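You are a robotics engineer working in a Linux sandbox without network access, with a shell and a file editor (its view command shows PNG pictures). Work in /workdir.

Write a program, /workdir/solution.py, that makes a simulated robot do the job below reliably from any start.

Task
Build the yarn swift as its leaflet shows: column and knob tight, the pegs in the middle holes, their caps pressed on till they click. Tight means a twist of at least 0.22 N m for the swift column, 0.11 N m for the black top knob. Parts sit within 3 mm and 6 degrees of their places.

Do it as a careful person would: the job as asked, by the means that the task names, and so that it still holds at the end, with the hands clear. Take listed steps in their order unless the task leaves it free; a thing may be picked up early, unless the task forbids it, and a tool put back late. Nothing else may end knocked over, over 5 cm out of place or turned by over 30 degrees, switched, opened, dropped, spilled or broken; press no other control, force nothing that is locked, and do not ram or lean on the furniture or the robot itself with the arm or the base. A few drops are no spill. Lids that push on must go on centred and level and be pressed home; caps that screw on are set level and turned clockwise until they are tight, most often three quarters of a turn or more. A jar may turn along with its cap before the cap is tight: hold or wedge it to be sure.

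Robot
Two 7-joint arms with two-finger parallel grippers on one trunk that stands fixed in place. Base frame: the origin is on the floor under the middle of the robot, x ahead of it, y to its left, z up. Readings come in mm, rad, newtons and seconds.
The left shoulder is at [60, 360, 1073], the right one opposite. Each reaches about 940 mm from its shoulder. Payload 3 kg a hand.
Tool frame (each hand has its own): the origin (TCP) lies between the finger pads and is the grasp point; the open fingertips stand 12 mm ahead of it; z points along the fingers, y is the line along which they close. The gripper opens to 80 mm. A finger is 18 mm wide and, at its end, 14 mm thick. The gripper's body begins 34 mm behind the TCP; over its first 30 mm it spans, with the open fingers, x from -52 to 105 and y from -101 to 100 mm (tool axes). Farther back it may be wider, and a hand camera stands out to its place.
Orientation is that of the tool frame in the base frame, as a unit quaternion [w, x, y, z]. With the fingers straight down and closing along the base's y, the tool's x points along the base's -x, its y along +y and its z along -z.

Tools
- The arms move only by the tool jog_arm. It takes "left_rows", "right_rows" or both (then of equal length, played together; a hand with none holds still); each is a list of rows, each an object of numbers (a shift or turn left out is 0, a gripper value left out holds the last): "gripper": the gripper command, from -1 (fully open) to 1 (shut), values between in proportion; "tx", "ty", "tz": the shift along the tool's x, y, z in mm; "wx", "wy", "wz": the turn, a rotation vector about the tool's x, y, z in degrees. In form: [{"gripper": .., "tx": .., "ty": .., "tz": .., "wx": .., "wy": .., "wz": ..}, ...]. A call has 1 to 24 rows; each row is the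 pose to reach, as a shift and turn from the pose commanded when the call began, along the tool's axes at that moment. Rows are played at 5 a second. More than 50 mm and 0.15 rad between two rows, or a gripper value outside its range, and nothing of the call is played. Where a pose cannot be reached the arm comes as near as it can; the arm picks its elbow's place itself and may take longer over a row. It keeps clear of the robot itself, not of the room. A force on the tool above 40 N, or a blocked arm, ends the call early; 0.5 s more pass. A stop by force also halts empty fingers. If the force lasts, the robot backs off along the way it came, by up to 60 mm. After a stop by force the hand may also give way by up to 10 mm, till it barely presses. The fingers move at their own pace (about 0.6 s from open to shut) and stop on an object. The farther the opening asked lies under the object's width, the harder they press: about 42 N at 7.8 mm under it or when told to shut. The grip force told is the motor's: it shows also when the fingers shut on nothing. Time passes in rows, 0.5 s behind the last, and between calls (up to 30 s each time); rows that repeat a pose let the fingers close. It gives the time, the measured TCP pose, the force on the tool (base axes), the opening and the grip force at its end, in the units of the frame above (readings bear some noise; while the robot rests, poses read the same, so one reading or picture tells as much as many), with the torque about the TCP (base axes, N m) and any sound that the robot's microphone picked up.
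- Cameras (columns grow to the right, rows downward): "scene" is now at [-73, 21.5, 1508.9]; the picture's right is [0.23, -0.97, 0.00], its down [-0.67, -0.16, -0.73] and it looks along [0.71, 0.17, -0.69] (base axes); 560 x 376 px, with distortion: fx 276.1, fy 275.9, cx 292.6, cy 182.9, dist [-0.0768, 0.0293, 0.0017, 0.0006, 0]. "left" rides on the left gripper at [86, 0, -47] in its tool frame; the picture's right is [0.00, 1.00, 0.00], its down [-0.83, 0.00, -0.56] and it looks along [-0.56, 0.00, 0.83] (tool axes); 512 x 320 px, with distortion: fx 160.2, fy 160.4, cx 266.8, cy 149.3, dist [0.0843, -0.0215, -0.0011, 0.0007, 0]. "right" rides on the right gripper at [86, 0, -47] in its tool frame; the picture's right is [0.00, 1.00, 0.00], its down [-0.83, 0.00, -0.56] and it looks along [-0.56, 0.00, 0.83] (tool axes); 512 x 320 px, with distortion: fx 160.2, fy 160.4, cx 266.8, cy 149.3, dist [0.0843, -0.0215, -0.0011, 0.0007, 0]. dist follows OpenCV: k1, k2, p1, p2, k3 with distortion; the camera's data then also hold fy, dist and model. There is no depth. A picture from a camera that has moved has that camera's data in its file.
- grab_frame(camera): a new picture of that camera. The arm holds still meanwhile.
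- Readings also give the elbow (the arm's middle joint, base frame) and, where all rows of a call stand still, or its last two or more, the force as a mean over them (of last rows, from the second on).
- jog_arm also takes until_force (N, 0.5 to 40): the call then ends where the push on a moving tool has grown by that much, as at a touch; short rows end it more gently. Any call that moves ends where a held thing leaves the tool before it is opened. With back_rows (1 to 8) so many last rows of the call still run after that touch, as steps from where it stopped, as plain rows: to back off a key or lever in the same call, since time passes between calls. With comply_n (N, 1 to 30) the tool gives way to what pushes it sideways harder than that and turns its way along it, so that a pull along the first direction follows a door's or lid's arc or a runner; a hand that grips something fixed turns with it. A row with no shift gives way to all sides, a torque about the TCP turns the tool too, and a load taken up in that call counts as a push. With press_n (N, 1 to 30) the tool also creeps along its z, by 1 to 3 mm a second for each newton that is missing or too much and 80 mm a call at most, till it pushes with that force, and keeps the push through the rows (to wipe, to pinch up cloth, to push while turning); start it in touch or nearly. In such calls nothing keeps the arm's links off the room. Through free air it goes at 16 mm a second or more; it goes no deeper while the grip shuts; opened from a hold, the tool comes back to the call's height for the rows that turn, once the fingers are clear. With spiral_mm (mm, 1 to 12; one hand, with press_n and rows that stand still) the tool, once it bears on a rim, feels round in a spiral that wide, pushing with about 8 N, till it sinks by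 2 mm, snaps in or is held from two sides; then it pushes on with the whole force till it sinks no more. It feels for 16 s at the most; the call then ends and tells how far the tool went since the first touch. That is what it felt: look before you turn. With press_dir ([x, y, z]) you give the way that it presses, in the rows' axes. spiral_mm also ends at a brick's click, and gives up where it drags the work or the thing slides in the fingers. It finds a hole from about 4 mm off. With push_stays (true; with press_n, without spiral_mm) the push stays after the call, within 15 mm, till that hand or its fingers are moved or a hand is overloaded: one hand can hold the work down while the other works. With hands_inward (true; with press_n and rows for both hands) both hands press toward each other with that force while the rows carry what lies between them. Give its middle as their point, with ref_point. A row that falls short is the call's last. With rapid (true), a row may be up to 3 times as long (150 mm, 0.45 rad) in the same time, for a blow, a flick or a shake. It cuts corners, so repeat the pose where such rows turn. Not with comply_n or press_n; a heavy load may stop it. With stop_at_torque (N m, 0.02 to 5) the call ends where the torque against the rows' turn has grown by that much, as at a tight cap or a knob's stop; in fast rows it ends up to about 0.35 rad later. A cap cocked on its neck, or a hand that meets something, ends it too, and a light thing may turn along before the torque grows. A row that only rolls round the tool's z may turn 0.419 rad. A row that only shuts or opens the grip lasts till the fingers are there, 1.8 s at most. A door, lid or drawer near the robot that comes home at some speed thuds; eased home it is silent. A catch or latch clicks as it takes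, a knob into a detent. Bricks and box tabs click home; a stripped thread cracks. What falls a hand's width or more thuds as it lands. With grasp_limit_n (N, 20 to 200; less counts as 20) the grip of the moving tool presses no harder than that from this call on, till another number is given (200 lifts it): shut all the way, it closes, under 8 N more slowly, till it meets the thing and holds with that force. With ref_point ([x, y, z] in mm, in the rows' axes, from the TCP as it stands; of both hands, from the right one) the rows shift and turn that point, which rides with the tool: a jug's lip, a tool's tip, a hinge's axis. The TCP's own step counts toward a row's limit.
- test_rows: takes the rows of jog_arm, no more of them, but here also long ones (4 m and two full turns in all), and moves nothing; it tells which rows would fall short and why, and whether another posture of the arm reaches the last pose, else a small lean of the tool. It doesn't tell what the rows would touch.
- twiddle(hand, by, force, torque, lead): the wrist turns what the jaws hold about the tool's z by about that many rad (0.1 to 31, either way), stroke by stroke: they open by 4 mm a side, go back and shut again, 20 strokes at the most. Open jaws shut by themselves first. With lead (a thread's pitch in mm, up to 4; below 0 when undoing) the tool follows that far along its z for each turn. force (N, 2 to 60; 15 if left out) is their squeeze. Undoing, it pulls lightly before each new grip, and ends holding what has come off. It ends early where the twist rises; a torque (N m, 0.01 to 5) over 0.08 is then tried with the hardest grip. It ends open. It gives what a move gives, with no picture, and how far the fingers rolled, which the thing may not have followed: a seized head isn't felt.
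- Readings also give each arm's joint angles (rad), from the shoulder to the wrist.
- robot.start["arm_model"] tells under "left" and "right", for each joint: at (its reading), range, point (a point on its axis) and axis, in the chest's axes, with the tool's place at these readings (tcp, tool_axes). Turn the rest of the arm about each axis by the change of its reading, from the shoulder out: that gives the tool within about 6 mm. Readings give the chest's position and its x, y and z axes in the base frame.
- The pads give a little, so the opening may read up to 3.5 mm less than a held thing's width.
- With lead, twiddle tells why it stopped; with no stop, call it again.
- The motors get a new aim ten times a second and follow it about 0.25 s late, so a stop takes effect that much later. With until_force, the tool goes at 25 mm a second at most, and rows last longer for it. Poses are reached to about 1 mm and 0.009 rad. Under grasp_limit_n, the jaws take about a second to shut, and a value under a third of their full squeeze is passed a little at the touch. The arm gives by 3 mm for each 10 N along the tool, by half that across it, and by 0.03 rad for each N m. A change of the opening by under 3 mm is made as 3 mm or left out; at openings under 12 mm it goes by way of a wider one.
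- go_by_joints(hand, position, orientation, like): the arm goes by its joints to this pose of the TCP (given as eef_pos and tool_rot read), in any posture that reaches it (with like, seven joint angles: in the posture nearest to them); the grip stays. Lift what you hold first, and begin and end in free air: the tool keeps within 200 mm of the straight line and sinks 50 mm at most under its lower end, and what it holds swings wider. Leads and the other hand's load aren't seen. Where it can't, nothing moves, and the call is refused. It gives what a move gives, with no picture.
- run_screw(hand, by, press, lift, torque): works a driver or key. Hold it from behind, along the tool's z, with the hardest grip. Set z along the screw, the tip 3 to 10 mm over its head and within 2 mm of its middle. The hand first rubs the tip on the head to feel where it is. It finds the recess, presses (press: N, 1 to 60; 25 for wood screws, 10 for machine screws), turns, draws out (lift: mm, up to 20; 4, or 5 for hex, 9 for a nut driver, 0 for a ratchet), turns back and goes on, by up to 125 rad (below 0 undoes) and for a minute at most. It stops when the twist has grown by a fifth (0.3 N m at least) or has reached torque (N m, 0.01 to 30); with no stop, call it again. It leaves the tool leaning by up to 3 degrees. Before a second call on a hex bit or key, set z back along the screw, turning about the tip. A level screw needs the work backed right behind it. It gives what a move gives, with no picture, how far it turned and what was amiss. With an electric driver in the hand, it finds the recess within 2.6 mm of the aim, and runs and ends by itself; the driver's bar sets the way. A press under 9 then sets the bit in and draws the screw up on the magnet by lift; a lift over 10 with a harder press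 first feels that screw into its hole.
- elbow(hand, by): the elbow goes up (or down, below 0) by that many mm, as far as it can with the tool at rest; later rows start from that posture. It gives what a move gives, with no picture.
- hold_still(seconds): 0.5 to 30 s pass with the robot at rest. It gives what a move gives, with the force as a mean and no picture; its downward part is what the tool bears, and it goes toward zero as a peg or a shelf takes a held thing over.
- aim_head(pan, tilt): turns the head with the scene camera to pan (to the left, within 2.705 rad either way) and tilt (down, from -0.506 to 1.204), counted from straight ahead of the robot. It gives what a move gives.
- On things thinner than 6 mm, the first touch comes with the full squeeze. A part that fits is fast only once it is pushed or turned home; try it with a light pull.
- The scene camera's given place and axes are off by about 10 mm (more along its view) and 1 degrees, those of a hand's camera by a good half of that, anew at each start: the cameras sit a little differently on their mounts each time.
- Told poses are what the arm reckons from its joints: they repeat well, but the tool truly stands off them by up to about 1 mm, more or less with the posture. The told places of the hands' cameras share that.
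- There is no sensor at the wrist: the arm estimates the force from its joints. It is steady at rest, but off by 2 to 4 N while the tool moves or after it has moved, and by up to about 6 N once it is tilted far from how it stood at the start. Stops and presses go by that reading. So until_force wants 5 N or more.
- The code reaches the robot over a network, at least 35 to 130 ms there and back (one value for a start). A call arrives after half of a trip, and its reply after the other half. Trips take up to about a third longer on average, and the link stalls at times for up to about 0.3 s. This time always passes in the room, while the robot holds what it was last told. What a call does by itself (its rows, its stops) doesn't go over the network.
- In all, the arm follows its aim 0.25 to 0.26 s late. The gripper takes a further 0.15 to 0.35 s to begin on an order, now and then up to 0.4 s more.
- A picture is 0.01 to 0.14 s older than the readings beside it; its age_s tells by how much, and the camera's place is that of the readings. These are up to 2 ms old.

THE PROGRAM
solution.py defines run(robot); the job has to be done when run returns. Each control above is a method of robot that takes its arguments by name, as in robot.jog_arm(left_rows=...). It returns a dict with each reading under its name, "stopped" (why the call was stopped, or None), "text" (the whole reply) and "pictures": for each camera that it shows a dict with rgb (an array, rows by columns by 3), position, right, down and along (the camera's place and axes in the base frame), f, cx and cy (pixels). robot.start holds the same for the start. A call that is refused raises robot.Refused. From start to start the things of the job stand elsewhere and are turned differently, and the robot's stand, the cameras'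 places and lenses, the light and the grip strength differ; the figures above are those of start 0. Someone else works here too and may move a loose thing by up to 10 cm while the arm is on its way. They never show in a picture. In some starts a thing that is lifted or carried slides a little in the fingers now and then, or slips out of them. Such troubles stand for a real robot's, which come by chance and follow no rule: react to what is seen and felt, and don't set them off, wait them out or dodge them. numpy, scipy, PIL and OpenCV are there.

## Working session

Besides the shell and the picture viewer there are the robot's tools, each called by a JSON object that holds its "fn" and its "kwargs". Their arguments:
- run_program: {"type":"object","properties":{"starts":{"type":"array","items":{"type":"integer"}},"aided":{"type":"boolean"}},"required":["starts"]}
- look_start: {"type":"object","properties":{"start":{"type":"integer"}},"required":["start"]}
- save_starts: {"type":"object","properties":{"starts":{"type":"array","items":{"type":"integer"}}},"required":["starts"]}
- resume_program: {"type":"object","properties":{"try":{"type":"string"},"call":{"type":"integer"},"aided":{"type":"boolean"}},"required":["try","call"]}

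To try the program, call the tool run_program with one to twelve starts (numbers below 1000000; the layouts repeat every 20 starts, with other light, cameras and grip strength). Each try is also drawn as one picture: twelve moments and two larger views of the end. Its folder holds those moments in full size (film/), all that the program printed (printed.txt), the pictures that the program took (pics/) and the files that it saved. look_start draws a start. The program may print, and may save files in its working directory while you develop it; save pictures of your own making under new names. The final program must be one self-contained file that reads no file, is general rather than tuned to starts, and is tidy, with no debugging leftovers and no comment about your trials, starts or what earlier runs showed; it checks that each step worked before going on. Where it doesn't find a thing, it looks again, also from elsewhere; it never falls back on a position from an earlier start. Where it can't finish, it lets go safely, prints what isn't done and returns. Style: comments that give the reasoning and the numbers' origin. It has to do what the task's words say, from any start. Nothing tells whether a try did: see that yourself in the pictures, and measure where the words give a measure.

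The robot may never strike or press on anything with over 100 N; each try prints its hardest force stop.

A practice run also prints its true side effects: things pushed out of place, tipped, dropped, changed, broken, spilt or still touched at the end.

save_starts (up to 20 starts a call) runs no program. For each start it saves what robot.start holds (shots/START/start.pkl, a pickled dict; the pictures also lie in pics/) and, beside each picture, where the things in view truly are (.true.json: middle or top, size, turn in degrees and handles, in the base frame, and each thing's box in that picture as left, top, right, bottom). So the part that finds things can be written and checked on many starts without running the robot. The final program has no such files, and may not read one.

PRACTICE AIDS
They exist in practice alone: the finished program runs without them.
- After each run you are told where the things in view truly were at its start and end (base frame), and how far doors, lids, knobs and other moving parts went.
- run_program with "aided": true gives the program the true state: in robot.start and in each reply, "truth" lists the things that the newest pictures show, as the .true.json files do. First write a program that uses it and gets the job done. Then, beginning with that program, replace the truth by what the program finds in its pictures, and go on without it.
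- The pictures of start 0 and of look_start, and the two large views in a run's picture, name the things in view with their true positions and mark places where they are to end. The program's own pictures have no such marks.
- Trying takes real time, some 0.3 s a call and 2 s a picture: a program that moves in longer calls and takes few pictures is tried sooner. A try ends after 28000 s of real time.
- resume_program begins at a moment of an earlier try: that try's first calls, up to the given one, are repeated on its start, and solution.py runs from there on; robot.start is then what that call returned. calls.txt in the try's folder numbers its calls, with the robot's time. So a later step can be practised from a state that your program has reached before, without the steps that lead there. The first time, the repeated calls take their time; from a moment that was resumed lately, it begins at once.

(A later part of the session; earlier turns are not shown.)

```bash
cd /workdir; cat src/g_arm.py src/h_room.py
```

```text
# ---------------------------------------------------------------------------- the arms

DOWN = np.diag([-1.0, 1.0, -1.0])
# From the arm model: shoulder to elbow, elbow to wrist, wrist to the tool's axis, along that
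# axis to the TCP, and the angle between the elbow-wrist line and the forearm's own axis.
UPPER_ARM, FOREARM, WRIST_OFFSET, TOOL_LENGTH, FOREARM_KINK = 326.6, 392.8, 88.0, 207.0, 0.211
ROLL_MIDDLE, ROLL_HALF_RANGE = -0.785, 2.862
ROW_TURN, ROW_ROLL = 0.14, 0.40    # just under jog_arm's limits for one row


def tool_pose(position, yaw, tilt=0.0):
    """Fingers down with the camera facing along `yaw`; a positive tilt raises the camera."""
    return pose(position, rot(UP * yaw) @ rot((0, tilt, 0)) @ DOWN)


def yaw_and_lean(m):
    """A tool's orientation as a turn about the vertical and then a lean (rotation vector)."""
    axis = cross(-UP, m[:3, 2])
    lean = unit(axis) * math.atan2(np.linalg.norm(axis), -m[2, 2])
    level = rot(-lean) @ m[:3, :3]
    return math.atan2(-level[1, 0], -level[0, 0]), lean


@dataclass
class Posture:
    wrist: np.ndarray
    elbow: np.ndarray
    wrist_axis: np.ndarray
    slack: np.ndarray    # how far the arm is from being stretched
    bend: np.ndarray
    roll: np.ndarray     # from the middle of the last joint's range

    def possible(self, slack):
        return ((self.slack > slack) & (self.slack < 480) & (self.bend > -0.4) & (self.bend < 2.8)
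                & (np.abs(self.roll) < ROLL_HALF_RANGE - 0.2))


class Hand:
    """One arm: what it can reach, its readings and its elementary moves."""

    def __init__(self, robot, name):
        self.robot, self.name = robot, name
        self.side = 1 if name == "left" else -1
        self.shoulder = np.array([60.0, 360.0 * self.side, 1073.0])
        self.mount = NOMINAL_MOUNT.copy()
        self.load = None               # the part that it holds, posed in the tool's frame
        self.mishaps = []              # the tool's poses in moves that went wrong
        self.clicks = 0                # how many it has heard
        self.read(robot.start)
        self.aim = self.pose.copy()    # the commanded pose, from which jog_arm's rows count

    def posture(self, poses):
        """Wrist and elbow places, the wrist's axis, its bend and the last joint's roll, with
        the elbow up."""
        x, z = poses[..., :3, 0], poses[..., :3, 2]
        flange = poses[..., :3, 3] - TOOL_LENGTH * z - self.shoulder
        offset = in_plane = unit(cross(z, cross(UP, unit(flange * (1, 1, 0)))))
        for _ in range(3):
            wrist = flange - WRIST_OFFSET * offset
            span, along = np.linalg.norm(wrist, axis=-1, keepdims=True), unit(wrist)
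            up = unit(UP - along[..., 2:] * along)
            angle = np.arccos(np.clip((FOREARM ** 2 + span ** 2 - UPPER_ARM ** 2)
                                      / (2 * FOREARM * span), -1, 1))
            axis = np.cos(angle + FOREARM_KINK) * along - np.sin(angle + FOREARM_KINK) * up
            across = axis - dot(axis, z) * z
            sign = np.where(dot(across, in_plane) < 0, -1, 1)
            offset = unit(sign * across + 0.1 * in_plane)
        elbow = wrist - FOREARM * (np.cos(angle) * along - np.sin(angle) * up)
        bend = sign * np.arccos(np.clip(dot(axis, z), -1, 1))
        roll = self.side * np.arctan2(dot(cross(offset, x), z), -dot(offset, x))
        return Posture(wrist + self.shoulder, elbow + self.shoulder, cross(offset, z),
                       UPPER_ARM + FOREARM - span[..., 0], bend[..., 0],
                       wrap(roll[..., 0] - ROLL_MIDDLE))

    def suits(self, poses):
        """Which poses are fit to be planned: the last joint of a leaning hand winds on as it is
        lifted, and a pose that went wrong twice is not tried again."""
        good = np.abs(self.posture(raised(poses, 170)).roll) < ROLL_HALF_RANGE - 0.22
        near = [(np.linalg.norm(poses[:, :3, 3] - m[:3, 3], axis=1) < 8)
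                & (np.einsum("nij,ij->n", poses[:, :3, :3], m[:3, :3]) > 2.9) for m in self.mishaps]
        return good & (sum(near) < 2)

    def bearing(self, point):
        return math.atan2(point[1] - self.shoulder[1], point[0] - self.shoulder[0])

    def between(self, start, end, step, step_turn=ROW_TURN):
        """Poses along a straight move that eases in and out.  The hand turns the way round
        that its last joint allows."""
        (yaw, lean), (end_yaw, end_lean) = yaw_and_lean(start), yaw_and_lean(end)
        rolls = self.posture(np.array([start, end])).roll
        expected = (self.side * (rolls[1] - rolls[0])
                    + wrap(self.bearing(end[:3, 3]) - self.bearing(start[:3, 3])))
        turn = expected + wrap(end_yaw - yaw - expected)
        shift = end[:3, 3] - start[:3, 3]
        rows = max(np.linalg.norm(shift) / step,
                   math.hypot(turn, np.linalg.norm(end_lean - lean)) / step_turn)
        steps = [1.0] if rows <= 0.5 else [0.5] + [1.0] * math.ceil(rows - 1) + [0.5]
        return [pose(start[:3, 3] + f * shift,
                     rot(lean + f * (end_lean - lean)) @ rot(UP * (yaw + f * turn)) @ DOWN)
                for f in np.cumsum(steps) / sum(steps)]

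    def read(self, reply):
        w, *xyz = reply[self.name + "_tool_rot"]
        self.pose = pose(reply[self.name + "_eef_pos"], Rotation.from_quat([*xyz, w]).as_matrix())
        self.opening = reply[self.name + "_opening"]
        self.force = np.array(reply[self.name + "_ft_force"], float)
        self.twist = reply[self.name + "_wrist_torque"][2]
        self.elbow = np.array(reply[self.name + "_elbow"], float)
        self.stopped, sounds = reply["stopped"], reply["text"].partition("heard:")[2]
        self.clicks += "snap" in sounds or "click" in sounds

    def send(self, rows, **options):
        self.read(self.robot.jog_arm(**{self.name + "_rows": rows}, **options))

    def play(self, poses, width=None, **options):
        """Goes through the poses; False if the robot stopped on the way."""
        while poses:
            # 21 rows keep the turn of one call under half a revolution.
            batch, poses = poses[:21], poses[21:]
            rows = []
            for step in inv(self.aim) @ np.array(batch):
                values = [*step[:3, 3], *rotvec(step) / DEG]
                rows.append(dict(zip(("tx", "ty", "tz", "wx", "wy", "wz"), map(float, values))))
            if width is not None:
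                rows[0]["gripper"] = 1 - width / 40
            self.send(rows, **options)
            self.aim = self.pose.copy() if self.stopped else batch[-1]
            if self.stopped:
                return False
        return True

    def error(self, goal):
        """Distance from a pose, with a degree counted as a millimetre."""
        off = inv(goal) @ self.pose
        return max(np.linalg.norm(off[:3, 3]), np.linalg.norm(rotvec(off)) / DEG)

    def move(self, *goals, step=40.0, width=None, **options):
        """A move through free air by straight legs; raises Trouble if it doesn't get there."""
        poses = []
        for start, end in zip((self.aim, *goals), goals):
            # The arm lags behind its aim; a row's rest at each corner keeps it from cutting across.
            if not np.allclose(start, end, atol=1e-3) or not poses:
                poses += poses[-1:] + self.between(start, end, step)
        for _ in range(3):
            if not self.play(poses, width, **options):
                raise Trouble(f"the {self.name} hand was stopped: {self.stopped}")
            if self.error(goals[-1]) < 2.0:
                # The arm rests within half a millimetre of its aim, either way, so leaning the
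                # reckoned aim toward the readings averages both the scatter and the drift out.
                off = inv(self.aim) @ self.pose
                self.aim = self.aim @ pose(0.3 * off[:3, 3], rot(0.3 * rotvec(off)))
                return
            self.aim = self.pose.copy()
            poses = self.between(self.aim, goals[-1], min(step, 15.0))
            poses.append(poses[-1])
        raise Trouble(f"the {self.name} hand fell short by {self.error(goals[-1]):.0f} mm")

    def glide(self, goal, step, **options):
        """A slow, straight move that may end against something."""
        return self.play(self.between(self.aim, goal, step) + [goal], **options)

    def retreat(self, height):
        """Goes up as well as it can, wherever a trouble has left it."""
        self.glide(drawn_in(self, raised(self.aim, height)), 12)
        if self.error(self.aim) > 2:
            self.aim = self.pose.copy()

    def lag(self):
        """How far the hand is held up over its aim."""
        return self.pose[2, 3] - self.aim[2, 3]

    def roll(self, angle, advance=0.0, step=ROW_ROLL):
        """Turns about the tool's axis (clockwise from above) and advances along it."""
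        count = max(math.ceil(abs(angle) / step), 1)
        self.send([{"wz": angle / DEG * k / count, "tz": advance * k / count}
                   for k in range(1, count + 1)])
        self.aim = self.aim @ pose((0, 0, advance), rot(UP * angle))
        if self.stopped:
            self.aim = self.pose.copy()
            raise Trouble(f"the {self.name} hand was stopped: {self.stopped}")

    def roll_to(self, goal):
        """Goes to an upright pose that differs from the present one mostly by a roll."""
        rolls = self.posture(np.array([self.aim, goal])).roll
        self.roll(self.side * (rolls[0] - rolls[1]))
        self.move(goal, step=5)

    def press(self, force, depth):
        """Sinks by small steps till it pushes that hard or hears a click; False if it sinks by
        more than `depth` instead.  The arm gives 0.3 mm per N or more."""
        free, floor, clicks = self.force[2], self.pose[2, 3] - depth, self.clicks
        for _ in range(20):
            missing = force - (self.force[2] - free)
            if missing < 2 or self.clicks > clicks:
                return True
            step = np.clip(0.3 * missing, 1, 2.5)
            if self.pose[2, 3] < floor or not self.glide(raised(self.aim, -step), 6):
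                break
        return False

    def mean_twist(self, step, count):
        """Rolls on by steps and averages the torque: each move leaves its reading off anew, by
        about 0.1 N m."""
        twists = []
        for _ in range(count):
            self.roll(step)
            twists.append(self.twist)
        return float(np.mean(twists))

    def raise_elbow(self):
        """The arm lets its elbow wander; reach and clearances are reckoned with it up."""
        if math.dist(self.elbow, self.posture(self.pose).elbow) > 55:
            self.read(self.robot.elbow(hand=self.name, by=200))

    def holds(self, kind):
        """The pads give, so a held part reads up to 3.5 mm narrower than it is."""
        return -4 < self.opening - kind.grip_width < 2

    def load_points(self):
        """Points over its load's bottom and top, in the tool's frame."""
        if self.load is None:
            return None
        kind = self.load.kind
        return apply(self.load.pose, np.vstack([ground(kind, 0, z) for z in (0, kind.size[2])]))

    def grip(self, width=0.0, limit=200.0):
        self.send([{"gripper": 1 - width / 40}], grasp_limit_n=limit)

    def look(self):
        return View(self.robot.grab_frame(camera=self.name)["pictures"][self.name], self)


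# ---------------------------------------------------------------------------- keeping clear

# Points on the gripper in the tool's frame: palm, its far corners, the plug on one side, and
# the camera with its bracket on the other.  The wrist and forearm are taken as balls.
BODY_POINTS = np.vstack([box_points((-21, -7, 7, 21), np.linspace(-101, 101, 17), (-34,)),
                         box_points((-24, 24), np.linspace(-101, 101, 13), (-70, -105)),
                         box_points((-30, 30), (60, 93), (-145,)),
                         box_points((-53, -38), (-16, 0, 16), (-45, -77)),
                         box_points((36, 52), (-12, 0, 12), (-55,)),
                         box_points((66, 80, 95, 110), (-15, 0, 15), (-31, -68))])
FINGER_GAP, BODY_GAP, BALL = 1.5, 5.0, 53.0    # the least that is kept; a ball's radius is 50
# The next table holds another kit.  Its nearest tall parts (x, y, radius; up to 115 high) and its
# leaflet, measured in the bench's frame:
NEXT_KIT = ((107, 727, 20), (197, 714, 20), (278, 724, 13))
NEXT_LEAFLET = pose((306, 946, 0), rot((0, 7 * DEG, 0)))
CELL, MAP_X, MAP_Y = 2.5, (-250.0, 600.0), (-350.0, 950.0)


@functools.lru_cache
def finger_points(opening):
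    half = opening / 2
    one = np.vstack([box_points((-9, -3, 3, 9), (half, half + 7, half + 14), (12,)),
                     box_points((-10, 0, 10), (half, half + 16), (0, -8)),
                     box_points((-11, 0, 11), (half + 22,), (-16,)),
                     box_points((-11, 0, 11), (half + 27,), (-26,))])
    return np.vstack([one, one * (1, -1, 1)])


class Bench:
    """The bench with what stands fixed round it, as height maps for fingers, body and balls:
    each obstacle is widened by the gap to be kept, plus a margin."""

    def __init__(self, frame, leaflet, margin):
        self.frame, self.leaflet, self.margin = frame, leaflet, margin
        grid = plane_grid(np.eye(4), MAP_X, MAP_Y, CELL)
        x, y = grid[..., 0], grid[..., 1]
        self.maps = np.zeros((3, *x.shape), np.float32)
        for height, gap in zip(self.maps, np.add((FINGER_GAP, BODY_GAP, BALL), 2 * margin)):
            height[y > TABLE_WIDTH + 20 - gap] = 30
            height[y > TABLE_WIDTH + 85 - gap] = 70
            for post_x, post_y, radius in NEXT_KIT:
                height[np.hypot(x - post_x, y - post_y) < radius + gap] = 120
            for sheet in (inv(frame) @ leaflet.pose, NEXT_LEAFLET):
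                local = apply(inv(flat(*sheet[:2, 3], yaw_of(sheet), 0)), grid)
                beside = np.maximum(np.abs(local[..., 1]) - LEAFLET.size[1] / 2, 0)
                back = local[..., 0] + 2 + np.sqrt(np.maximum(gap ** 2 - beside ** 2, 0))
                face = np.minimum(back / math.tan(max(tilt_of(sheet) - DEG, DEG)), 310)
                np.maximum(height, face * (beside < gap), out=height)
            height[x > TABLE_DEPTH + 5 - gap] = 2000    # the wall
        self.maps[2] += BALL

    def tight(self):
        return Bench(self.frame, self.leaflet, 0.0)


@functools.lru_cache(maxsize=200)
def relief(kind, pose_bytes, margin):
    """The three height maps of a part at a pose in the bench's frame, and the window of the
    bench's maps that they belong in."""
    pieces, m = [], np.frombuffer(pose_bytes).reshape(4, 4)
    for low, high, is_round in kind.shape.solids:
        corners = apply(m, box_points(*zip(low, high)))
        upright = is_round and tilt_of(m) < 0.2
        outline = corners.mean(0, keepdims=True) if upright else corners
        pieces.append((corners[:, 2].max(), (outline[:, :2] - (MAP_X[0], MAP_Y[0])) / CELL,
                       upright * (high[0] - low[0]) / 2 + margin))
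    spread, pad = np.vstack([outline for _, outline, _ in pieces]), (BALL + margin + 20) / CELL
    size = np.diff([MAP_X, MAP_Y])[:, 0] / CELL
    first = np.clip(spread.min(0) - pad, 0, size - 1).astype(int)
    last = np.clip(spread.max(0) + pad, 1, size).astype(int)
    maps = np.zeros((3, *(last - first)), np.float32)
    # A ball's underside is followed in steps.
    rings = (0, 18, 30, 39, 46, 50, BALL)
    ball = [(outer, math.sqrt(BALL ** 2 - inner ** 2)) for inner, outer in zip(rings, rings[1:])]
    for height, steps in zip(maps, ([(FINGER_GAP, 0)], [(BODY_GAP, 0)], ball)):
        grown = [(top + up, outline, (radius + gap) / CELL)
                 for top, outline, radius in pieces for gap, up in steps]
        for top, outline, radius in sorted(grown, key=lambda piece: piece[0]):
            cells = ((outline - first)[:, ::-1] * 16).astype(np.int32)
            if len(cells) == 1:
                cv2.circle(height, cells[0].tolist(), int(radius * 16), top, -1, shift=4)
            else:
                hull = cv2.convexHull(cells)
                cv2.fillConvexPoly(height, hull, top, shift=4)
                cv2.polylines(height, [hull], True, top, max(round(2 * radius), 1), shift=4)
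    return maps, (slice(None), *map(slice, first, last))


class Room:
    """The bench with some things on it.  Nothing is taken to overhang, so whatever is clear at
    a pose is also clear all the way up from it."""

    def __init__(self, bench, things):
        self.bench, self.into, self.maps = bench, inv(bench.frame), bench.maps.copy()
        for thing in things:
            maps, window = relief(thing.kind, (self.into @ thing.pose).tobytes(), bench.margin)
            np.maximum(self.maps[window], maps, out=self.maps[window])

    def headroom(self, points, layer):
        """Least height of each row of points (in the bench's frame) over what is under them."""
        height = self.maps[layer]
        i, j = ((points[..., k] * (1 / CELL) + (0.5 - low / CELL)).astype(np.int32).clip(0, n - 1)
                for k, low, n in zip((0, 1), (MAP_X[0], MAP_Y[0]), height.shape))
        return (points[..., 2] - height.take(i * height.shape[1] + j)).min(-1)

    def riding(self, poses, points, layer):
        """The same for points that ride on each of some poses."""
        m = (self.into @ poses)[:, :3].astype(np.float32)
        spread = m.reshape(-1, 4) @ np.vstack([points.T, np.ones(len(points))]).astype(np.float32)
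        return self.headroom(spread.reshape(-1, 3, len(points)).transpose(0, 2, 1), layer)

    def clear(self, hand, poses, opening, slack=4.0, above=0.0, load=None):
        """Which tool poses a hand can take with that much room left under it and under the
        points of its load."""
        arm = hand.posture(poses)
        good = arm.possible(slack)
        # The wrist's housing and the forearm's bridge stand out to the arm's left.
        back = unit(arm.elbow - arm.wrist)
        balls = [arm.wrist + a * arm.wrist_axis + b * back
                 for a, b in ((-10, 0), (30, 0), (75, 0), (60, 80), (60, 160), (0, 260))]
        balls += [poses[:, :3, 3] - z * poses[:, :3, 2] for z in (160, 210, 260)]
        good &= self.headroom(apply(self.into, np.stack(balls, 1)), 2) > above
        for points, layer, least in ((finger_points(opening), 0, above),
                                     (BODY_POINTS, 1, above + 5), (load, 1, above)):
            if points is not None and good.any():
                good[good] = self.riding(poses[good], points, layer) > least
        return good

    def usable(self, hand, poses, opening, slack=4.0):
        """Which poses are clear and also fit to be planned."""
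        good = self.clear(hand, poses, opening, slack)
        good[good] = hand.suits(poses[good])
        return good

    def best(self, hand, poses, opening, cost=0.0):
        """The usable pose among a round of turns that is farthest from blocked ones, or None."""
        good = self.usable(hand, poses, opening)
        if not good.any():
            return None
        cost = cost + cramped(good, 2) + 0.2 * np.abs(hand.posture(poses).roll)
        return poses[np.argmin(np.where(good, cost, np.inf))]

    def route(self, hand, goal, opening):
        """Corners of a way for the hand: up, across as low as is clear, and down.  If the
        leaflet or the arm's reach forbids that, the way bends toward the front of the bench."""
        start, load = hand.aim, hand.load_points()
        levels = max(min(start[2, 3], goal[2, 3]), TABLE_Z + 50) + np.arange(0, 330, 22)
        front = -self.bench.frame[:3, 0]
        for back, level in itertools.product((0, 50, 100, 160, 240), levels):
            ends = [drawn_in(hand, raised(m, max(level - m[2, 3], 0))) for m in (start, goal)]
            bends = [shifted(m, back * front) for m in ends] if back else []
            for corners in ([ends[0], *bends, ends[1]], [ends[0], *bends[:1], ends[1]],
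                            [ends[0], *bends[1:], ends[1]])[:3 if back else 1]:
                way = [m for leg in zip(corners, corners[1:]) for m in hand.between(*leg, 12, 0.07)]
                if self.clear(hand, np.array(corners[:1] + way), opening, 2.0, 18.0, load).all():
                    return corners + [goal]
        raise Trouble(f"no clear way for the {hand.name} hand")


def cramped(good, span):
    """For each pose of a round of turns, how near the blocked ones are."""
    return sum(~np.roll(good, k, -1) / abs(k) for k in range(-span, span + 1) if k)


def drawn_in(hand, m, slack=5.0):
    """The pose, pulled toward the shoulder as far as it takes to reach it."""
    for _ in range(3):
        short = max(slack - hand.posture(m).slack, 0)
        m = shifted(m, -1.05 * short * heading(hand.bearing(m[:3, 3])))
    return m
```

```bash
cd /workdir; cat src/i_plan.py
```

```text
# ---------------------------------------------------------------------------- planning

# The leaflet's steps, with each part's seats in the studded foot's frame.  The heights follow
# from the parts: feet 22, column 40, ring 6, arms 20; the knob stops on the spindle's shoulder.
QUARTERS = [k * math.pi / 2 for k in range(4)]
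SEATS = {STUDDED_FOOT: [flat(0, 0, 0, 0)], CROSS_FOOT: [flat(0, 0, math.pi / 2, 0)],
         COLUMN: [flat(0, 0, 0, 22)], RING: [flat(0, 0, 0, 62)], PALE_ARM: [flat(0, 0, 0, 68)],
         DARK_ARM: [flat(0, 0, math.pi / 2, 68)], WASHER: [flat(0, 0, 0, 88)],
         KNOB: [flat(0, 0, 0, 93)],
         PEG: [flat(*PEG_CIRCLE * heading(a)[:2], a, 76) for a in QUARTERS],
         CAP: [flat(*PEG_CIRCLE * heading(a)[:2], a, 148) for a in QUARTERS]}
ORDER = list(SEATS)
YAWS = np.arange(24) * 15 * DEG
TURNS = np.array([flat(0, 0, yaw, 0) for yaw in YAWS])
TILTS = (0, -8, -13, -18, -23, -30, -37, 10, 18, 25, 31, 37, 43, 47, 51)    # degrees
DRAG_LEANS = ((0, 0), (-20, 0), (20, 0), (35, 0), (0, 12), (0, -12))    # tilt and roll in degrees
SPOTS = box_points(range(30, 360, 20), range(30, 650, 20), [0])


@functools.cache
def grips(kind):
    """Upright tool poses that hold a part fit for mounting, in the part's frame."""
    return TURNS[::12 if kind.is_bar else 1] @ tool_pose((0, 0, kind.grip_height), 0)


def leaning_grip(kind, tilt, stretch):
    """A grip on a round part by a hand that leans, to reach farther or to clear something.  The
    part stays 4.5 inside the pads' edges; with `stretch` it is as far out as that allows."""
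    c, s = math.cos(tilt), abs(math.sin(tilt))
    height = max(kind.grip_height, 12 * c + 9 * s + 0.5)
    top = kind.band[1]
    # These count outward from the fingertip's lowest corner.
    middle, least = 9 * c - 12 * s, 4.5 * (1 - s)
    most = min(18 * c - 4.5, (top - 4 - (height - 12 * c - 9 * s)) * c / (s + 1e-6))
    out = max(least, most if stretch else min(middle, most))
    return tool_pose(((out - middle) * (1 if tilt > 0 else -1), 0, height), 0, tilt)


@functools.cache
def moving_grips(kind):
    """Ways to take a part just to move it: (how, tool poses in its frame, their costs)."""
    if not kind.is_bar:
        styles = [(leaning_grip(kind, tilt * DEG, stretch), abs(tilt) + 25 * stretch)
                  for tilt in TILTS for stretch in (False, True)]
        turns = np.array([flat(0, 0, yaw, 0) for yaw in np.arange(0, 360, 3) * DEG])
        return [("carry", *zip(*[(turns @ grip, cost) for grip, cost in styles]))]
    # Where the hand has no room at a bar's middle, it takes it farther out or leaning, with the
    # fingertips 10 under its top.  The bar would swing in such a grip, so it is dragged.
    end, drags = kind.size[0] / 2 - 6, []
    for x, (tilt, roll) in itertools.product(np.linspace(-end, end, 21), DRAG_LEANS):
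        tips = tool_pose((x, 0, kind.size[2] - 10 + 9 * abs(math.sin(tilt * DEG))), 0, tilt * DEG)
        drags.append((tips @ pose(rotation=rot((roll * DEG, 0, 0))) @ pose((0, 0, -12)),
                      40 + abs(x) / 3 + abs(tilt) + 5 * abs(roll)))
    return [("carry", [TURNS[::12] @ tool_pose((0, 0, 13), 0)], [0]),
            ("drag", *zip(*[(TURNS[::12] @ grip, cost) for grip, cost in drags]))]


def rescuing_grips(thing):
    """Ways to take a fallen part: tool poses in its frame, their costs, and the part's poses over
    its new place when it is let go."""
    kind, lean = thing.kind, tilt_of(thing.pose)
    if kind.is_bar:
        # Up to 80 off its middle, the pads still hold a bar against its own weight.
        places = list(itertools.product(range(-80, 81, 10), (13, 19, 24), (0, -15, 15, 30)))
        return ([TURNS[::12] @ tool_pose((x, 0, z), 0, tilt * DEG) for x, z, tilt in places],
                [abs(x) + z + abs(tilt) for x, z, tilt in places], [np.eye(4)] * len(places))
    if lean < 45 * DEG:
        _, styles, costs = moving_grips(kind)[0]
        return styles, costs, [np.eye(4)] * len(costs)
    # A tumbled part is taken with the hand tilted one way and let go with it tilted the other.
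    # That stands a tall part up.  Close to the bench the hand has only some 60 degrees of tilt;
    # a low part rights itself from there, or drops on its side if it was upside down.
    waist = pose((0, 0, np.clip(kind.grip_height, kind.band[0] + 4, kind.band[1] - 4)))
    height, found = (resting(kind, lean) @ waist)[2, 3], []
    for tilt, turn in itertools.product(np.multiply(TILTS, DEG),
                                        range(24) if lean == math.pi else (0, 12)):
        corner = np.array([-9 * np.sign(tilt), 0, 12])    # the fingertip's lowest one
        share = max(1 + (height - 1) / apply(tool_pose((0, 0, 0), 0, tilt), corner)[2], 0)
        inner = wrap(tilt + (lean if turn == 12 else -lean))
        grip = waist @ tool_pose((0, 0, 0), YAWS[turn], inner) @ pose(-share * corner)
        last = np.clip(inner, *np.multiply((-45, 80) if kind.size[2] > 50 else (-15, 47), DEG))
        release = resting(kind, last - inner) @ flat(0, 0, -YAWS[turn], 0)
        tips = apply(release @ grip, finger_points(kind.grip_width))[:, 2].min()
        found.append((grip[None], 3 * abs(last - inner) / DEG + abs(tilt) / DEG,
                      raised(release, max(1 - tips, 0))))
    return zip(*found)


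def on_bench(bench, poses, points):
    spread = (inv(bench.frame) @ poses)[:, :2] @ np.insert(points, 3, 1, axis=1).T
    return (spread.min((1, 2)) > 0) & (spread[:, 1].max(1) < TABLE_WIDTH)


def opening_for(kind, bench):
    return kind.grip_width + 8 + 3 * bench.margin


@dataclass
class Move:
    hand: Hand
    thing: Thing
    target: Thing        # the same part where it is to go
    opening: float
    start: np.ndarray    # the tool's pose at either end
    end: np.ndarray
    how: str             # "mount", "carry" or "drag"
    release: np.ndarray = field(default_factory=lambda: np.eye(4))    # the part over its target

    def way(self):
        """Poses of the part wherever the move has it down on the bench."""
        start, end = self.thing.pose, self.target.pose
        turn = wrap(yaw_of(end) - yaw_of(start))
        return np.array([shifted(swung(start, start[:3, 3], f * turn), f * (end - start)[:3, 3])
                         for f in np.linspace(0, 1, 18 if self.how == "drag" else 2)])


class Plan:
    """Decides what to do next.  The bench is crowded and partly beyond an upright hand's reach,
    so it looks ahead to each part's turn; a part that couldn't be mounted from where it lies
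    is first moved to where it can."""

    def __init__(self, bench, hands, fixed, loose, seats):
        self.bench, self.hands = bench, hands
        self.fixed, self.loose, self.seats = fixed, loose, seats
        self.known = {}    # mounting moves, by what stands on the bench

    def after(self, move):
        plan = copy.copy(self)
        plan.loose = [thing for thing in self.loose if thing is not move.thing]
        if move.how == "mount":
            plan.fixed = self.fixed + [move.target]
            plan.seats = [seat for seat in self.seats if seat is not move.target]
        else:
            plan.loose.append(move.target)
        return plan

    def things_at(self, kind):
        """What else stands there at a kind's turn; of pegs and caps, any may be the last."""
        step, many = ORDER.index(kind), len(SEATS[kind]) > 1
        return (self.fixed + [seat for seat in self.seats if ORDER.index(seat.kind) < step + many]
                + [thing for thing in self.loose if ORDER.index(thing.kind) > step - many])

    def placings(self, seat, room):
        """For each hand that can work at a seat, the tool's pose there."""
        kind = seat.kind
        if kind.is_bar:
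            wings = ground(kind, 6, 1)
            if room.riding(seat.pose[None], wings[np.abs(wings[:, 0]) > 34], 1)[0] < 0:
                return {}
        poses = raised(seat.pose, 14 if kind in (CROSS_FOOT, DARK_ARM) else 3) @ grips(kind)
        # The camera judges sideways offsets best, and along the arms the fingers can feel.
        askew = 4 * np.abs(TURNS[:, 1, 0]) if kind in (PEG, CAP) else 0.0
        ends = {hand: room.best(hand, poses, opening_for(kind, self.bench), askew)
                for hand in self.hands}
        return {hand: end for hand, end in ends.items() if end is not None}

    def in_the_way(self, kind, poses, margin):
        """Where a part would lie on the ground of feet that are laid before its turn."""
        feet = [seat for seat in self.seats if seat.kind in ORDER[:min(2, ORDER.index(kind))]]
        return Room(self.bench, feet).riding(poses, ground(kind, margin, 1), 1) < 0

    def mounts(self, kind, things):
        """Moves that mount as many parts of a kind as possible, each on a seat of its own."""
        room, opening = Room(self.bench, self.things_at(kind)), opening_for(kind, self.bench)
        seats = [(seat, self.placings(seat, room)) for seat in self.seats if seat.kind is kind]
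        covered = self.in_the_way(kind, np.array([thing.pose for thing in things]), 5)
        options = []
        for thing, is_covered in zip(things, covered):
            starts = {hand: room.best(hand, thing.pose @ grips(kind), opening)
                      for hand in self.hands if not (is_covered or thing.fallen)}
            options.append([[Move(hand, thing, seat, opening, starts[hand], end, "mount")
                             for hand, end in ends.items() if starts.get(hand) is not None]
                            for seat, ends in seats])
        return max(([row[k][0] for row, k in zip(options, order) if row[k]]
                    for order in itertools.permutations(range(len(seats)), len(things))), key=len)

    def ready(self):
        """The mounting moves that will be possible as things lie now."""
        moves = []
        for kind in ORDER:
            things = [thing for thing in self.loose if thing.kind is kind]
            key = frozenset([*self.things_at(kind), *things, len(things)])
            if things and key not in self.known:
                self.known[key] = self.mounts(kind, things)
            moves += self.known[key] if things else []
        return moves

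    def waiting(self):
        ready = {move.thing for move in self.ready()}
        return sorted((thing for thing in self.loose if thing not in ready),
                      key=lambda thing: ORDER.index(thing.kind))

    def holds(self, thing, others):
        """The best ways for each hand to move a thing from among others, as (cost, move without
        its end), and the room that they fit in.  The margin is given up if need be."""
        ways = ([("carry", *rescuing_grips(thing))] if thing.fallen else
                [(*way, [np.eye(4)] * len(way[1])) for way in moving_grips(thing.kind)])
        for bench in (self.bench, self.bench.tight):
            room, found = Room(bench, [other for other in others if other is not thing]), []
            opening = opening_for(thing.kind, bench)
            for hand, (how, styles, costs, releases) in itertools.product(self.hands, ways):
                poses = (thing.pose @ np.array(styles)).reshape(-1, 4, 4)
                good = room.usable(hand, poses, opening, 2 * bench.margin).reshape(len(styles), -1)
                cost = np.array(costs)[:, None] + 5 * cramped(good, 5 * (not thing.kind.is_bar))
                cost = np.where(good, cost, np.inf).ravel()
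                for k in np.argsort(cost)[:4 if how == "drag" or thing.fallen else 1]:
                    if cost[k] < np.inf:
                        found.append((cost[k], Move(hand, thing, None, opening, poses[k].copy(),
                                                    None, how, releases[k // good.shape[1]])))
            if found:
                break
        return found, room

    def spot_costs(self, thing, poses, room):
        """How bad each place is for a thing: far, cramped, in the way or useless at its turn."""
        kind = thing.kind
        cost = np.linalg.norm(poses[:, :3, 3] - thing.place, axis=1) / 4
        for margin, penalty in ((5, np.inf), (14, 60), (24, 30)):
            points, live = ground(kind, margin, 1), np.isfinite(cost)
            cost[live] += np.where((room.riding(poses[live], points, 1) < 0)
                                   | ~on_bench(self.bench, poses[live], points), penalty, 0)
        live = np.isfinite(cost)
        later = Room(self.bench, [other for other in self.things_at(kind) if other is not thing])
        taken = [move.target for move in self.ready() if move.thing is not thing]
        seats = [seat for seat in self.seats if seat.kind is kind and seat not in taken]
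        tools = (poses[live, None] @ grips(kind)).reshape(-1, 4, 4)
        ways = sum((later.clear(hand, tools, opening_for(kind, self.bench) + 4, 15.0)
                    for hand in {hand for seat in seats for hand in self.placings(seat, later)}),
                   np.zeros(len(tools))).reshape(-1, len(grips(kind))).mean(1)
        cost[live] += (np.where(ways > 0, 150 * np.maximum(0.3 - ways, 0), 500)
                       + 700 * self.in_the_way(kind, poses[live], 12))
        return cost

    def relays(self, thing, spacing):
        """Moves of a thing to free places that lie that far apart, the most promising first."""
        kind = thing.kind
        holds, room = self.holds(thing, self.fixed + self.loose)
        if not holds:
            return
        places = apply(self.bench.frame, SPOTS).repeat(len(YAWS), 0)
        turns = np.tile(wrap(YAWS), len(SPOTS))

        def on_the_way(chosen, share):
            poses = np.tile(np.eye(4), (len(places[chosen]), 1, 1))
            yaws = yaw_of(thing.pose) + share * turns[chosen]
            poses[:, :3, :3] = Rotation.from_rotvec(np.outer(yaws, UP)).as_matrix()
            poses[:, :3, 3] = thing.place + share * (places[chosen] - thing.place)
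            return poses

        poses = on_the_way(slice(None), 1.0)
        alike = poses.reshape(len(SPOTS), -1, 4, 4)[:, :12 if kind.is_bar else 1]
        cost = self.spot_costs(thing, alike.reshape(-1, 4, 4), room).reshape(len(SPOTS), -1)
        cost = np.tile(cost, len(YAWS) // cost.shape[1]).ravel()
        costs, held = [], [move.release @ inv(thing.pose) @ move.start for _, move in holds]
        for (extra, move), grip in zip(holds, held):
            hand, dragged = move.hand, move.how == "drag"
            good = np.isfinite(cost) & (np.abs(turns) < (1.6 if dragged else 4))
            good[good] = room.usable(hand, poses[good] @ grip, move.opening, 10.0)
            for share in np.arange(0.06, 1, 0.06) if dragged else ():
                way = on_the_way(good, share)
                good[good] = (room.clear(hand, way @ grip, move.opening, 0.0)
                              & (room.riding(way, ground(kind, 0, 1), 0) > 0))
            costs.append(np.where(good, cost + extra + (10 + 30 * dragged) * np.abs(turns), np.inf))
        costs = np.array(costs)
        while np.isfinite(costs.min()):
            k, place = np.unravel_index(costs.argmin(), costs.shape)
            yield replace(holds[k][1], target=Thing(kind, poses[place].copy()),
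                          end=poses[place] @ held[k])
            costs[:, np.linalg.norm(places - places[place], axis=1) < spacing] = np.inf

    def allows(self, move, thing):
        """Whether a move can be made with that thing standing by."""
        room, way = Room(self.bench.tight, [thing]), move.way()
        return (room.clear(move.hand, way @ inv(way[0]) @ move.start, move.opening + 4, 0.0).all()
                and room.riding(way, ground(move.thing.kind, 4, 1), 0).min() > 0)

    def improves(self, move, by=1):
        return len(self.after(move).waiting()) <= len(self.waiting()) - by

    def remedy(self, thing):
        """Moves of a thing, one or else two, after which fewer parts wait."""
        for move in itertools.islice(self.relays(thing, 50), 3):
            if self.improves(move):
                return [move]
        for move in itertools.islice(self.relays(thing, 80), 3):
            plan = self.after(move)
            for second in itertools.islice(plan.relays(move.target, 50), 1):
                if len(plan.after(second).waiting()) < len(self.waiting()):
                    return [move, second]
        return []

    def without(self, things):
        plan = copy.copy(self)
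        plan.loose = [thing for thing in self.loose if thing not in things]
        return plan

    def ways_for(self, thing):
        """The moves that make a thing ready: none if it is, None if there are none."""
        return [] if thing not in self.waiting() else self.remedy(thing) or None

    def make_room(self, thing):
        """A move of one of the parts that keep a thing waiting.  They are found by taking all
        others off in thought and putting back each one that still leaves a way."""
        blockers = sorted((t for t in self.loose if t is not thing and not t.racked),
                          key=lambda other: -apart(other.pose, thing.pose))
        moves = self.without(blockers).ways_for(thing)
        if moves is None:
            return None
        for other in list(blockers):
            plan = self.without([t for t in blockers if t is not other])
            still = all(self.allows(move, other) for move in moves) and plan.serves(moves, thing)
            again = moves if still else plan.ways_for(thing)
            if again is not None:
                moves = again
                blockers.remove(other)
        for other in reversed(blockers):
            rest = [t for t in blockers if t is not other]
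            for move in itertools.islice(self.relays(other, 45), 25):
                if (all(self.allows(later, move.target) for later in moves)
                        and self.after(move).without(rest).serves(moves, thing)
                        and self.improves(move, 0)):
                    return move
        return None

    def serves(self, moves, thing):
        """Whether a thing is ready after these moves of it."""
        plan = functools.reduce(Plan.after, moves, self)
        return (moves[-1].target if moves else thing) not in plan.waiting()

    def next_move(self):
        waiting = self.waiting()
        mount = next((move for move in self.ready() if move.thing.kind is self.seats[0].kind), None)
        hops = []
        for thing in waiting:
            moves = [] if thing.racked else self.remedy(thing)
            if len(moves) == 1 or moves and thing.fallen:
                return moves[0]
            hops.append(moves)
        # The others may go on waiting, as the bench empties, unless this step builds over them.
        for thing, moves in zip(waiting, hops):
            if mount is None or not self.holds(thing, self.fixed + [mount.target])[0]:
                move = moves[0] if moves else self.make_room(thing)
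                if move:
                    return move
        return mount

    def rehearse(self, most):
        """The moves to the end, if it takes no more than that many besides mounting."""
        plan, moves = self, []
        while plan.loose:
            move = plan.next_move()
            if move is None or sum(m.how != "mount" for m in moves + [move]) > most:
                return None
            moves.append(move)
            plan = plan.after(move)
        return moves


def seats_at(site):
    return [Thing(kind, site @ seat, False) for kind in ORDER for seat in SEATS[kind]]


def choose_site(bench, hands, fixed, loose):
    """Where to build: the place from which the job can be rehearsed in the fewest moves."""
    foot = next(thing for thing in loose if thing.kind is STUDDED_FOOT)
    grid = itertools.product(range(105, 250, 15), range(200, 540, 20), YAWS[:12])
    sites = np.array([foot.pose] + [bench.frame @ flat(x, y, yaw, 0) for x, y, yaw in grid])
    pegs = [thing for thing in loose if thing.kind is PEG]
    room = Room(bench, fixed + pegs)
    feet = [apply(SEATS[kind][0], ground(kind, 8, 1)) for kind in (STUDDED_FOOT, CROSS_FOOT)]
    arms = np.vstack([apply(SEATS[kind][0], ground(kind, 10)) for kind in (PALE_ARM, DARK_ARM)])
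    sites = sites[on_bench(bench, sites, np.vstack(feet))
                  & (room.riding(sites, np.vstack([*feet, arms]), 1) > 0)]

    def reach(hand, places):
        return hand.posture(np.array([tool_pose(m[:3, 3], 0) for m in places])).slack

    # Each peg needs a hand that reaches both it and a hole.
    can = sum((reach(hand, [raised(peg.pose, 57) for peg in pegs]) > 4)[:, None, None]
              & np.array([reach(hand, sites @ raised(seat, 57)) > 8 for seat in SEATS[PEG]])
              for hand in hands)
    matched = np.any([can[range(4), order].all(0) for order in itertools.permutations(range(4))], 0)
    sites = sites[matched & (reach(hands[0], sites) > 30)]
    # A first, rough count of the parts that would be built over.
    cost = np.linalg.norm(sites[:, :3, 3] - foot.place, axis=1) / 1000
    for thing in loose:
        step = ORDER.index(thing.kind)
        if thing.kind not in (STUDDED_FOOT, PEG):
            over = np.vstack([*feet[:step], *[arms * (1, 1, 0) + UP] * (step > 5)])
            cost += (Room(bench, [thing]).riding(sites, over, 1) < 0) * (1 + thing.kind.is_bar)
    plans = []
    for site in sites[np.argsort(cost)]:
        if len(plans) < 30 and all(apart(site, other) > 35 or abs(yaw_of(inv(other) @ site)) > 0.4
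                                   for other, _ in plans):
            plans.append((site, Plan(bench, hands, fixed, loose, seats_at(site))))
    if not plans:
        raise Trouble("there is no place to build within reach of the pegs")
    plans.sort(key=lambda item: len(item[1].waiting()))
    best, most = None, 12
    for count, (site, plan) in enumerate(plans):
        if best is not None and (len(plan.waiting()) > most or count > 5):
            break
        moves = plan.rehearse(most)
        if moves:
            best, most = site, len(moves) - len(loose) - 1
    return plans[0][0] if best is None else best
```

```bash
cd /workdir; cat src/j_swift.py src/k_survey.py
```

```text
# ---------------------------------------------------------------------------- the swift

# What each part sits on, and how far it can shift and turn there: the holes and notches are
# about 0.8 wider than what goes in them, and the arms spin and rock on the ring.
BEARERS = {CROSS_FOOT: [STUDDED_FOOT], COLUMN: [STUDDED_FOOT], RING: [COLUMN], PALE_ARM: [COLUMN],
           DARK_ARM: [PALE_ARM], WASHER: [COLUMN], KNOB: [COLUMN], PEG: [PALE_ARM, DARK_ARM],
           CAP: [PEG]}
PLAY = {kind: np.array([0.3, 0.3, 0.2, 0, 0, 0]) for kind in ORDER} | {
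    STUDDED_FOOT: np.array([4, 4, 0.3, 0, 0, 3 * DEG]),
    CROSS_FOOT: np.array([0.3, 0.3, 0.2, 0, 0, DEG]),
    PALE_ARM: np.array([0.3, 0.3, 0.3, DEG, DEG, 4 * DEG]),
    DARK_ARM: np.array([0.2, 0.2, 0.2, 0, 0.5 * DEG, DEG]),
    PEG: np.array([0.3, 0.3, 0.3, 2 * DEG, 2 * DEG, 0])}
# The threads' pitches, and the turns from where a part first rests on its thread to its seat.
THREADS = {COLUMN: (1.25, 4.0), KNOB: (1.0, 6.0)}


class Swift:
    """All seats of the swift, filled or not, each riding on the part that bears it."""

    def __init__(self, site):
        self.site, self.parts = site, seats_at(site)
        self.foot, self.bearer, self.offset = self.parts[0], {}, {}
        for part in self.parts[1:]:
            offsets = {other: apply(inv(other.pose), part.place) for other in self.parts
                       if other.kind in BEARERS[part.kind]}
            bearer = min(offsets, key=lambda other: np.abs(offsets[other][:2]) @ (1, 2))
            self.bearer[part], self.offset[part] = bearer, offsets[bearer]
        self.rise = {kind: math.prod(thread) for kind, thread in THREADS.items()}    # left to screw
        self.leaning = []    # pegs that the last fit saw wedged in their holes

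    def part(self, kind):
        return next(part for part in self.parts if part.kind is kind)

    def built(self):
        return [part for part in self.parts if part.present]

    def empty_seats(self):
        return [part for part in self.parts if not part.present]

    def with_riders(self, part):
        return [part] + [rider for other in self.parts if self.bearer.get(other) is part
                         for rider in self.with_riders(other)]

    def outermost(self):
        """The parts that nothing holds down yet."""
        built = self.built()
        return [part for part in built if part.kind in (PEG, built[-1].kind)
                and not any(rider.present for rider in self.with_riders(part)[1:])]

    def poses_if(self, part, new_pose):
        """Where a part and its riders would be if it moved."""
        change = new_pose @ inv(part.pose)
        return {rider: change @ rider.pose for rider in self.with_riders(part)}

    def settle(self):
        """Puts each part upright in the middle of its play; only turns are kept."""
        base = self.foot.pose if self.foot.present else self.site
        put(self.poses_if(self.foot, flat(*base[:2, 3], yaw_of(base))))
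        for part, bearer in self.bearer.items():
            offset = self.offset[part] + part.present * self.rise.get(part.kind, 0) * UP
            turn = rot(UP * yaw_of(inv(bearer.pose) @ part.pose))
            put(self.poses_if(part, bearer.pose @ pose(offset, turn)))

    def likeliest_turn(self, views, scene, bars, movers, most):
        """The poses of some parts after that turn about the column, of up to so many degrees,
        which lays the bars best on their colours."""
        known, rated = {part: part.pose for part in movers}, []
        for angle in np.arange(-most, most + 1, 3) * DEG:
            poses = {part: swung(m, self.foot.place, angle) for part, m in known.items()}
            put(poses)
            rated.append((sum(tint(views, bar, scene) for bar in bars) - 0.1 * abs(angle), poses))
        put(known)
        return max(rated, key=lambda item: item[0])[1]

    def fit(self, views, scene):
        """Corrects all poses.  Feet or arms that the pictures hardly bear out have probably
        turned, and such a peg probably leans."""
        def doubted(part, least=0.42):
            return Evidence(views, part, scene).denies(least)

        self.settle()
        built, schedules = self.built(), (FROM_NEAR, FROM_AFAR)
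        groups, play = [self.with_riders(p) for p in built], [PLAY[p.kind] for p in built]
        best_fit(views, groups, scene, play, schedules)
        feet, arms = self.parts[:2], [self.part(PALE_ARM), self.part(DARK_ARM)]
        for bars, movers, most in ((feet, feet, 45), (arms, self.with_riders(arms[0]), 180)):
            bars = [bar for bar in bars if bar.present]
            if any(map(doubted, bars)):
                turned = self.likeliest_turn(views, scene, bars, movers, most)
                best_fit(views, groups, scene, play, schedules, ({}, turned))
        pegs = [part for part in built if part.kind is PEG]
        for peg in pegs:
            if doubted(peg, 0.5):
                # A peg pivots in the mouth of its hole, 12 over its bottom, and rises as it leans.
                leans = [pose(12 * UP, rot(lean * DEG * heading(way))) @ pose((lean / 3 - 12) * UP)
                         for lean in (7, 14) for way in YAWS[::3]]
                best_fit(views, [self.with_riders(peg)], scene, PLAY[PEG] * (3, 3, 5, 2, 2, 0),
                         [FROM_NEAR], [{}] + [self.poses_if(peg, peg.pose @ m) for m in leans])
        self.leaning = [peg for peg in pegs if tilt_of(peg.pose) > 5 * DEG
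                        and Evidence(views, peg, scene).edges > 0.4]

    def askew(self):
        """How far the arms are turned: while parts are still to come, from where room was
        planned for them, and in the end from lying along the feet."""
        wanted = self.site if self.empty_seats() else self.foot.pose
        return wrap(yaw_of(self.part(PALE_ARM).pose) - yaw_of(wanted), math.pi / 2)


# ---------------------------------------------------------------------------- the survey

BARS = [CROSS_FOOT, STUDDED_FOOT, PALE_ARM, DARK_ARM]
SMALL_PARTS = [COLUMN, KNOB, RING, WASHER, CAP, CAP, CAP, CAP]
KIT = [*BARS, *SMALL_PARTS, RACK, PEG, PEG, PEG, PEG]
# Where each hand looks from, in the bench's frame: x, y, height and the camera's heading.
OVERVIEWS = {"left": ((90, 540, 230, 0), (110, 300, 230, 0), (260, 440, 180, 0)),
             "right": ((90, 230, 230, 0), (130, 20, 200, 0), (310, 60, 160, 10 * DEG))}
UNSEEN = Kind("anything", Shape().bar(TABLE_DEPTH, TABLE_WIDTH, 95), None,
              (TABLE_DEPTH, TABLE_WIDTH, 95), 0, 0)


def parking(hand):
    """Beside the body, clear of the bench, of the other arm and of the head's view."""
    return tool_pose((360, 470 * hand.side, 1040), 0)


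class Survey:
    """Finds the bench, calibrates the hands' cameras and finds every part."""

    def __init__(self, robot):
        self.robot = robot
        self.hands = [Hand(robot, name) for name in HANDS]
        self.bench, self.things = None, []
        self.busy = None    # the hand that is over the bench

    def scene(self):
        return [self.bench.leaflet, *self.things]

    def room(self, *left_out):
        return Room(self.bench, [t for t in self.things if t not in left_out])

    def unseen_room(self):
        """The room as it must be taken while any part may stand anywhere."""
        middle = self.bench.frame @ pose((TABLE_DEPTH / 2, TABLE_WIDTH / 2, 0))
        return Room(self.bench, self.things + [Thing(UNSEEN, middle)])

    def busy_first(self):
        return sorted(self.hands, key=lambda hand: hand is not self.busy)

    def hand_for(self, place):
        """The busy hand if it reaches a place with ease, else the one that reaches it better."""
        return max(self.busy_first(),
                   key=lambda hand: min(hand.posture(tool_pose(place, 0)).slack, 40))

    def go(self, hand, goal, room, width=None):
        """Takes a hand to a pose, once the other one has made way."""
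        if self.busy not in (None, hand):
            self.park(room)
        self.busy = hand
        first, *corners = room.route(hand, goal, max(hand.opening, width or 0))
        # The fingers only move once they are clear of everything.
        if math.dist(first[:3, 3], hand.aim[:3, 3]) > 1:
            hand.move(first)
        hand.raise_elbow()
        hand.move(*corners, width=width)

    def park(self, room):
        if self.busy is not None:
            self.go(self.busy, parking(self.busy), room)
            self.busy = None

    def look(self, hand):
        return hand.look().balance(self.bench)

    def look_from(self, hand, x, y, height, yaw):
        """A picture from as near to this place as the hand can get; none if it can't."""
        room = self.unseen_room()
        goal = tool_pose(apply(self.bench.frame, (x, y, height)), yaw + yaw_of(self.bench.frame))
        goal = drawn_in(hand, goal, 25.0)
        for back, up in sorted(itertools.product((0, 30, 60, 100), (0, 35, 70, 105)), key=sum):
            m = shifted(goal, up * UP - back * self.bench.frame[:3, 0])
            if room.clear(hand, m[None], 80, above=18.0)[0]:
                self.go(hand, m, room, 80)
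                return [self.look(hand)]
        return []

    def look_near(self, place, hand=None):
        """Close pictures of a place from all round, as far as the wrist turns."""
        hand = hand or self.hand_for(place)
        x, y, _ = apply(inv(self.bench.frame), place)
        bearing = hand.bearing(place) - yaw_of(self.bench.frame)
        return [view for turn in (90, 0, -90, -180)
                for view in self.look_from(hand, x, y, 130, bearing + hand.side * turn * DEG)]

    def overview(self, hand):
        return [view for place in OVERVIEWS[hand.name] for view in self.look_from(hand, *place)]

    def more_views(self):
        """Rounds of further pictures, each from a new side; the first round is empty."""
        yield []
        for yaw in (0, 80 * DEG, -80 * DEG):
            yield [view for y in (70, 330, 590) for x in (270, 120) for view in self.look_from(
                self.hand_for(apply(self.bench.frame, (x, y, 0))), x, y, 150, yaw)]

    def missing(self, kinds):
        kinds = list(kinds)
        for thing in self.things:
            if thing.kind in kinds:
                kinds.remove(thing.kind)
        return kinds

    def find_bench(self):
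        start = self.robot.start
        views = [View(start["pictures"][hand.name], Hand(self.robot, hand.name))
                 for hand in self.hands]
        for hand in self.hands:
            hand.move(parking(hand), step=45.0)
        pan, tilt = start["head pan, tilt"]
        for turn in (0.0, 0.3, -0.3):
            if turn:
                self.robot.aim_head(pan=pan + turn, tilt=tilt)
            views.append(View(self.robot.grab_frame(camera="scene")["pictures"]["scene"]))
            score, frame = likeliest_bench(views)
            if score > 3:
                break
        # Until the cameras are calibrated, the bench may be 30 mm off and the leaflet upright.
        self.bench = Bench(frame, leaflet_on(frame, 3 * DEG), 15.0)

    def calibrate(self, hand):
        """Fits the camera's mount.  As the wrist turns, a wrong mount makes the bars seem to
        move, and at a wrong height they seem too long or too short."""
        views, bars = self.overview(hand), []
        for kind in BARS:
            bars += [guess for guess in guesses(views, self.bench, kind, 3)
                     if not any(overlaps(guess, other) for other in bars)][:1]
        if not bars:
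            raise Trouble("no bar of the swift shows on the bench")
        groups, scene = [[bar] for bar in bars], self.scene()
        adjust(views, groups, scene, 2 * LYING_FLAT, reaches=(8, 5))
        views += self.look_near(apply(self.bench.frame, (170, 330 + 90 * hand.side, 0)), hand)
        adjust(views, groups, scene, 2 * LYING_FLAT, hand, (20, 14, 10, 7, 5, 3))
        return views

    def fit_bench(self, views):
        top, leaflet = Thing(BENCH, self.bench.frame), leaflet_on(self.bench.frame, 11 * DEG)
        scene = [leaflet, *self.things]
        adjust(views, [[top, leaflet]], scene, np.array([20, 20, 0, 0, 0, 3 * DEG]),
               reaches=(12, 8, 5, 3))
        adjust(views, [[leaflet]], scene, np.array([5, 8, 0, 0, 5 * DEG, DEG]),
               reaches=(12, 8, 5, 3, 2))
        adjust(views, [[top]], scene, LYING_FLAT)
        self.bench = Bench(top.pose, leaflet, 2.0)

    def find_parts(self, views):
        self.things += find(views, self.bench, self.missing(BARS), self.scene())
        if self.missing([RACK]):
            self.things += find_rack(views, self.bench, self.scene())
        self.things += find(views, self.bench, self.missing(SMALL_PARTS), self.scene())

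    def survey(self):
        self.things, self.busy, views = [], None, []
        self.find_bench()
        for hand in self.hands:
            views += self.calibrate(hand)
            self.fit_bench(views)
        for more in self.more_views():
            views += more
            self.find_parts(views)
            if not self.missing(KIT):
                break
        else:
            raise Trouble(f"the {self.missing(KIT)[0].name} is nowhere to be seen")
        for hand in self.hands:
            own = [view for view in views if view.hand is hand]
            groups = [[thing] for thing in self.things if thing.kind is not RACK]
            adjust(own, groups, self.scene(), LYING_FLAT / 3, hand)
```

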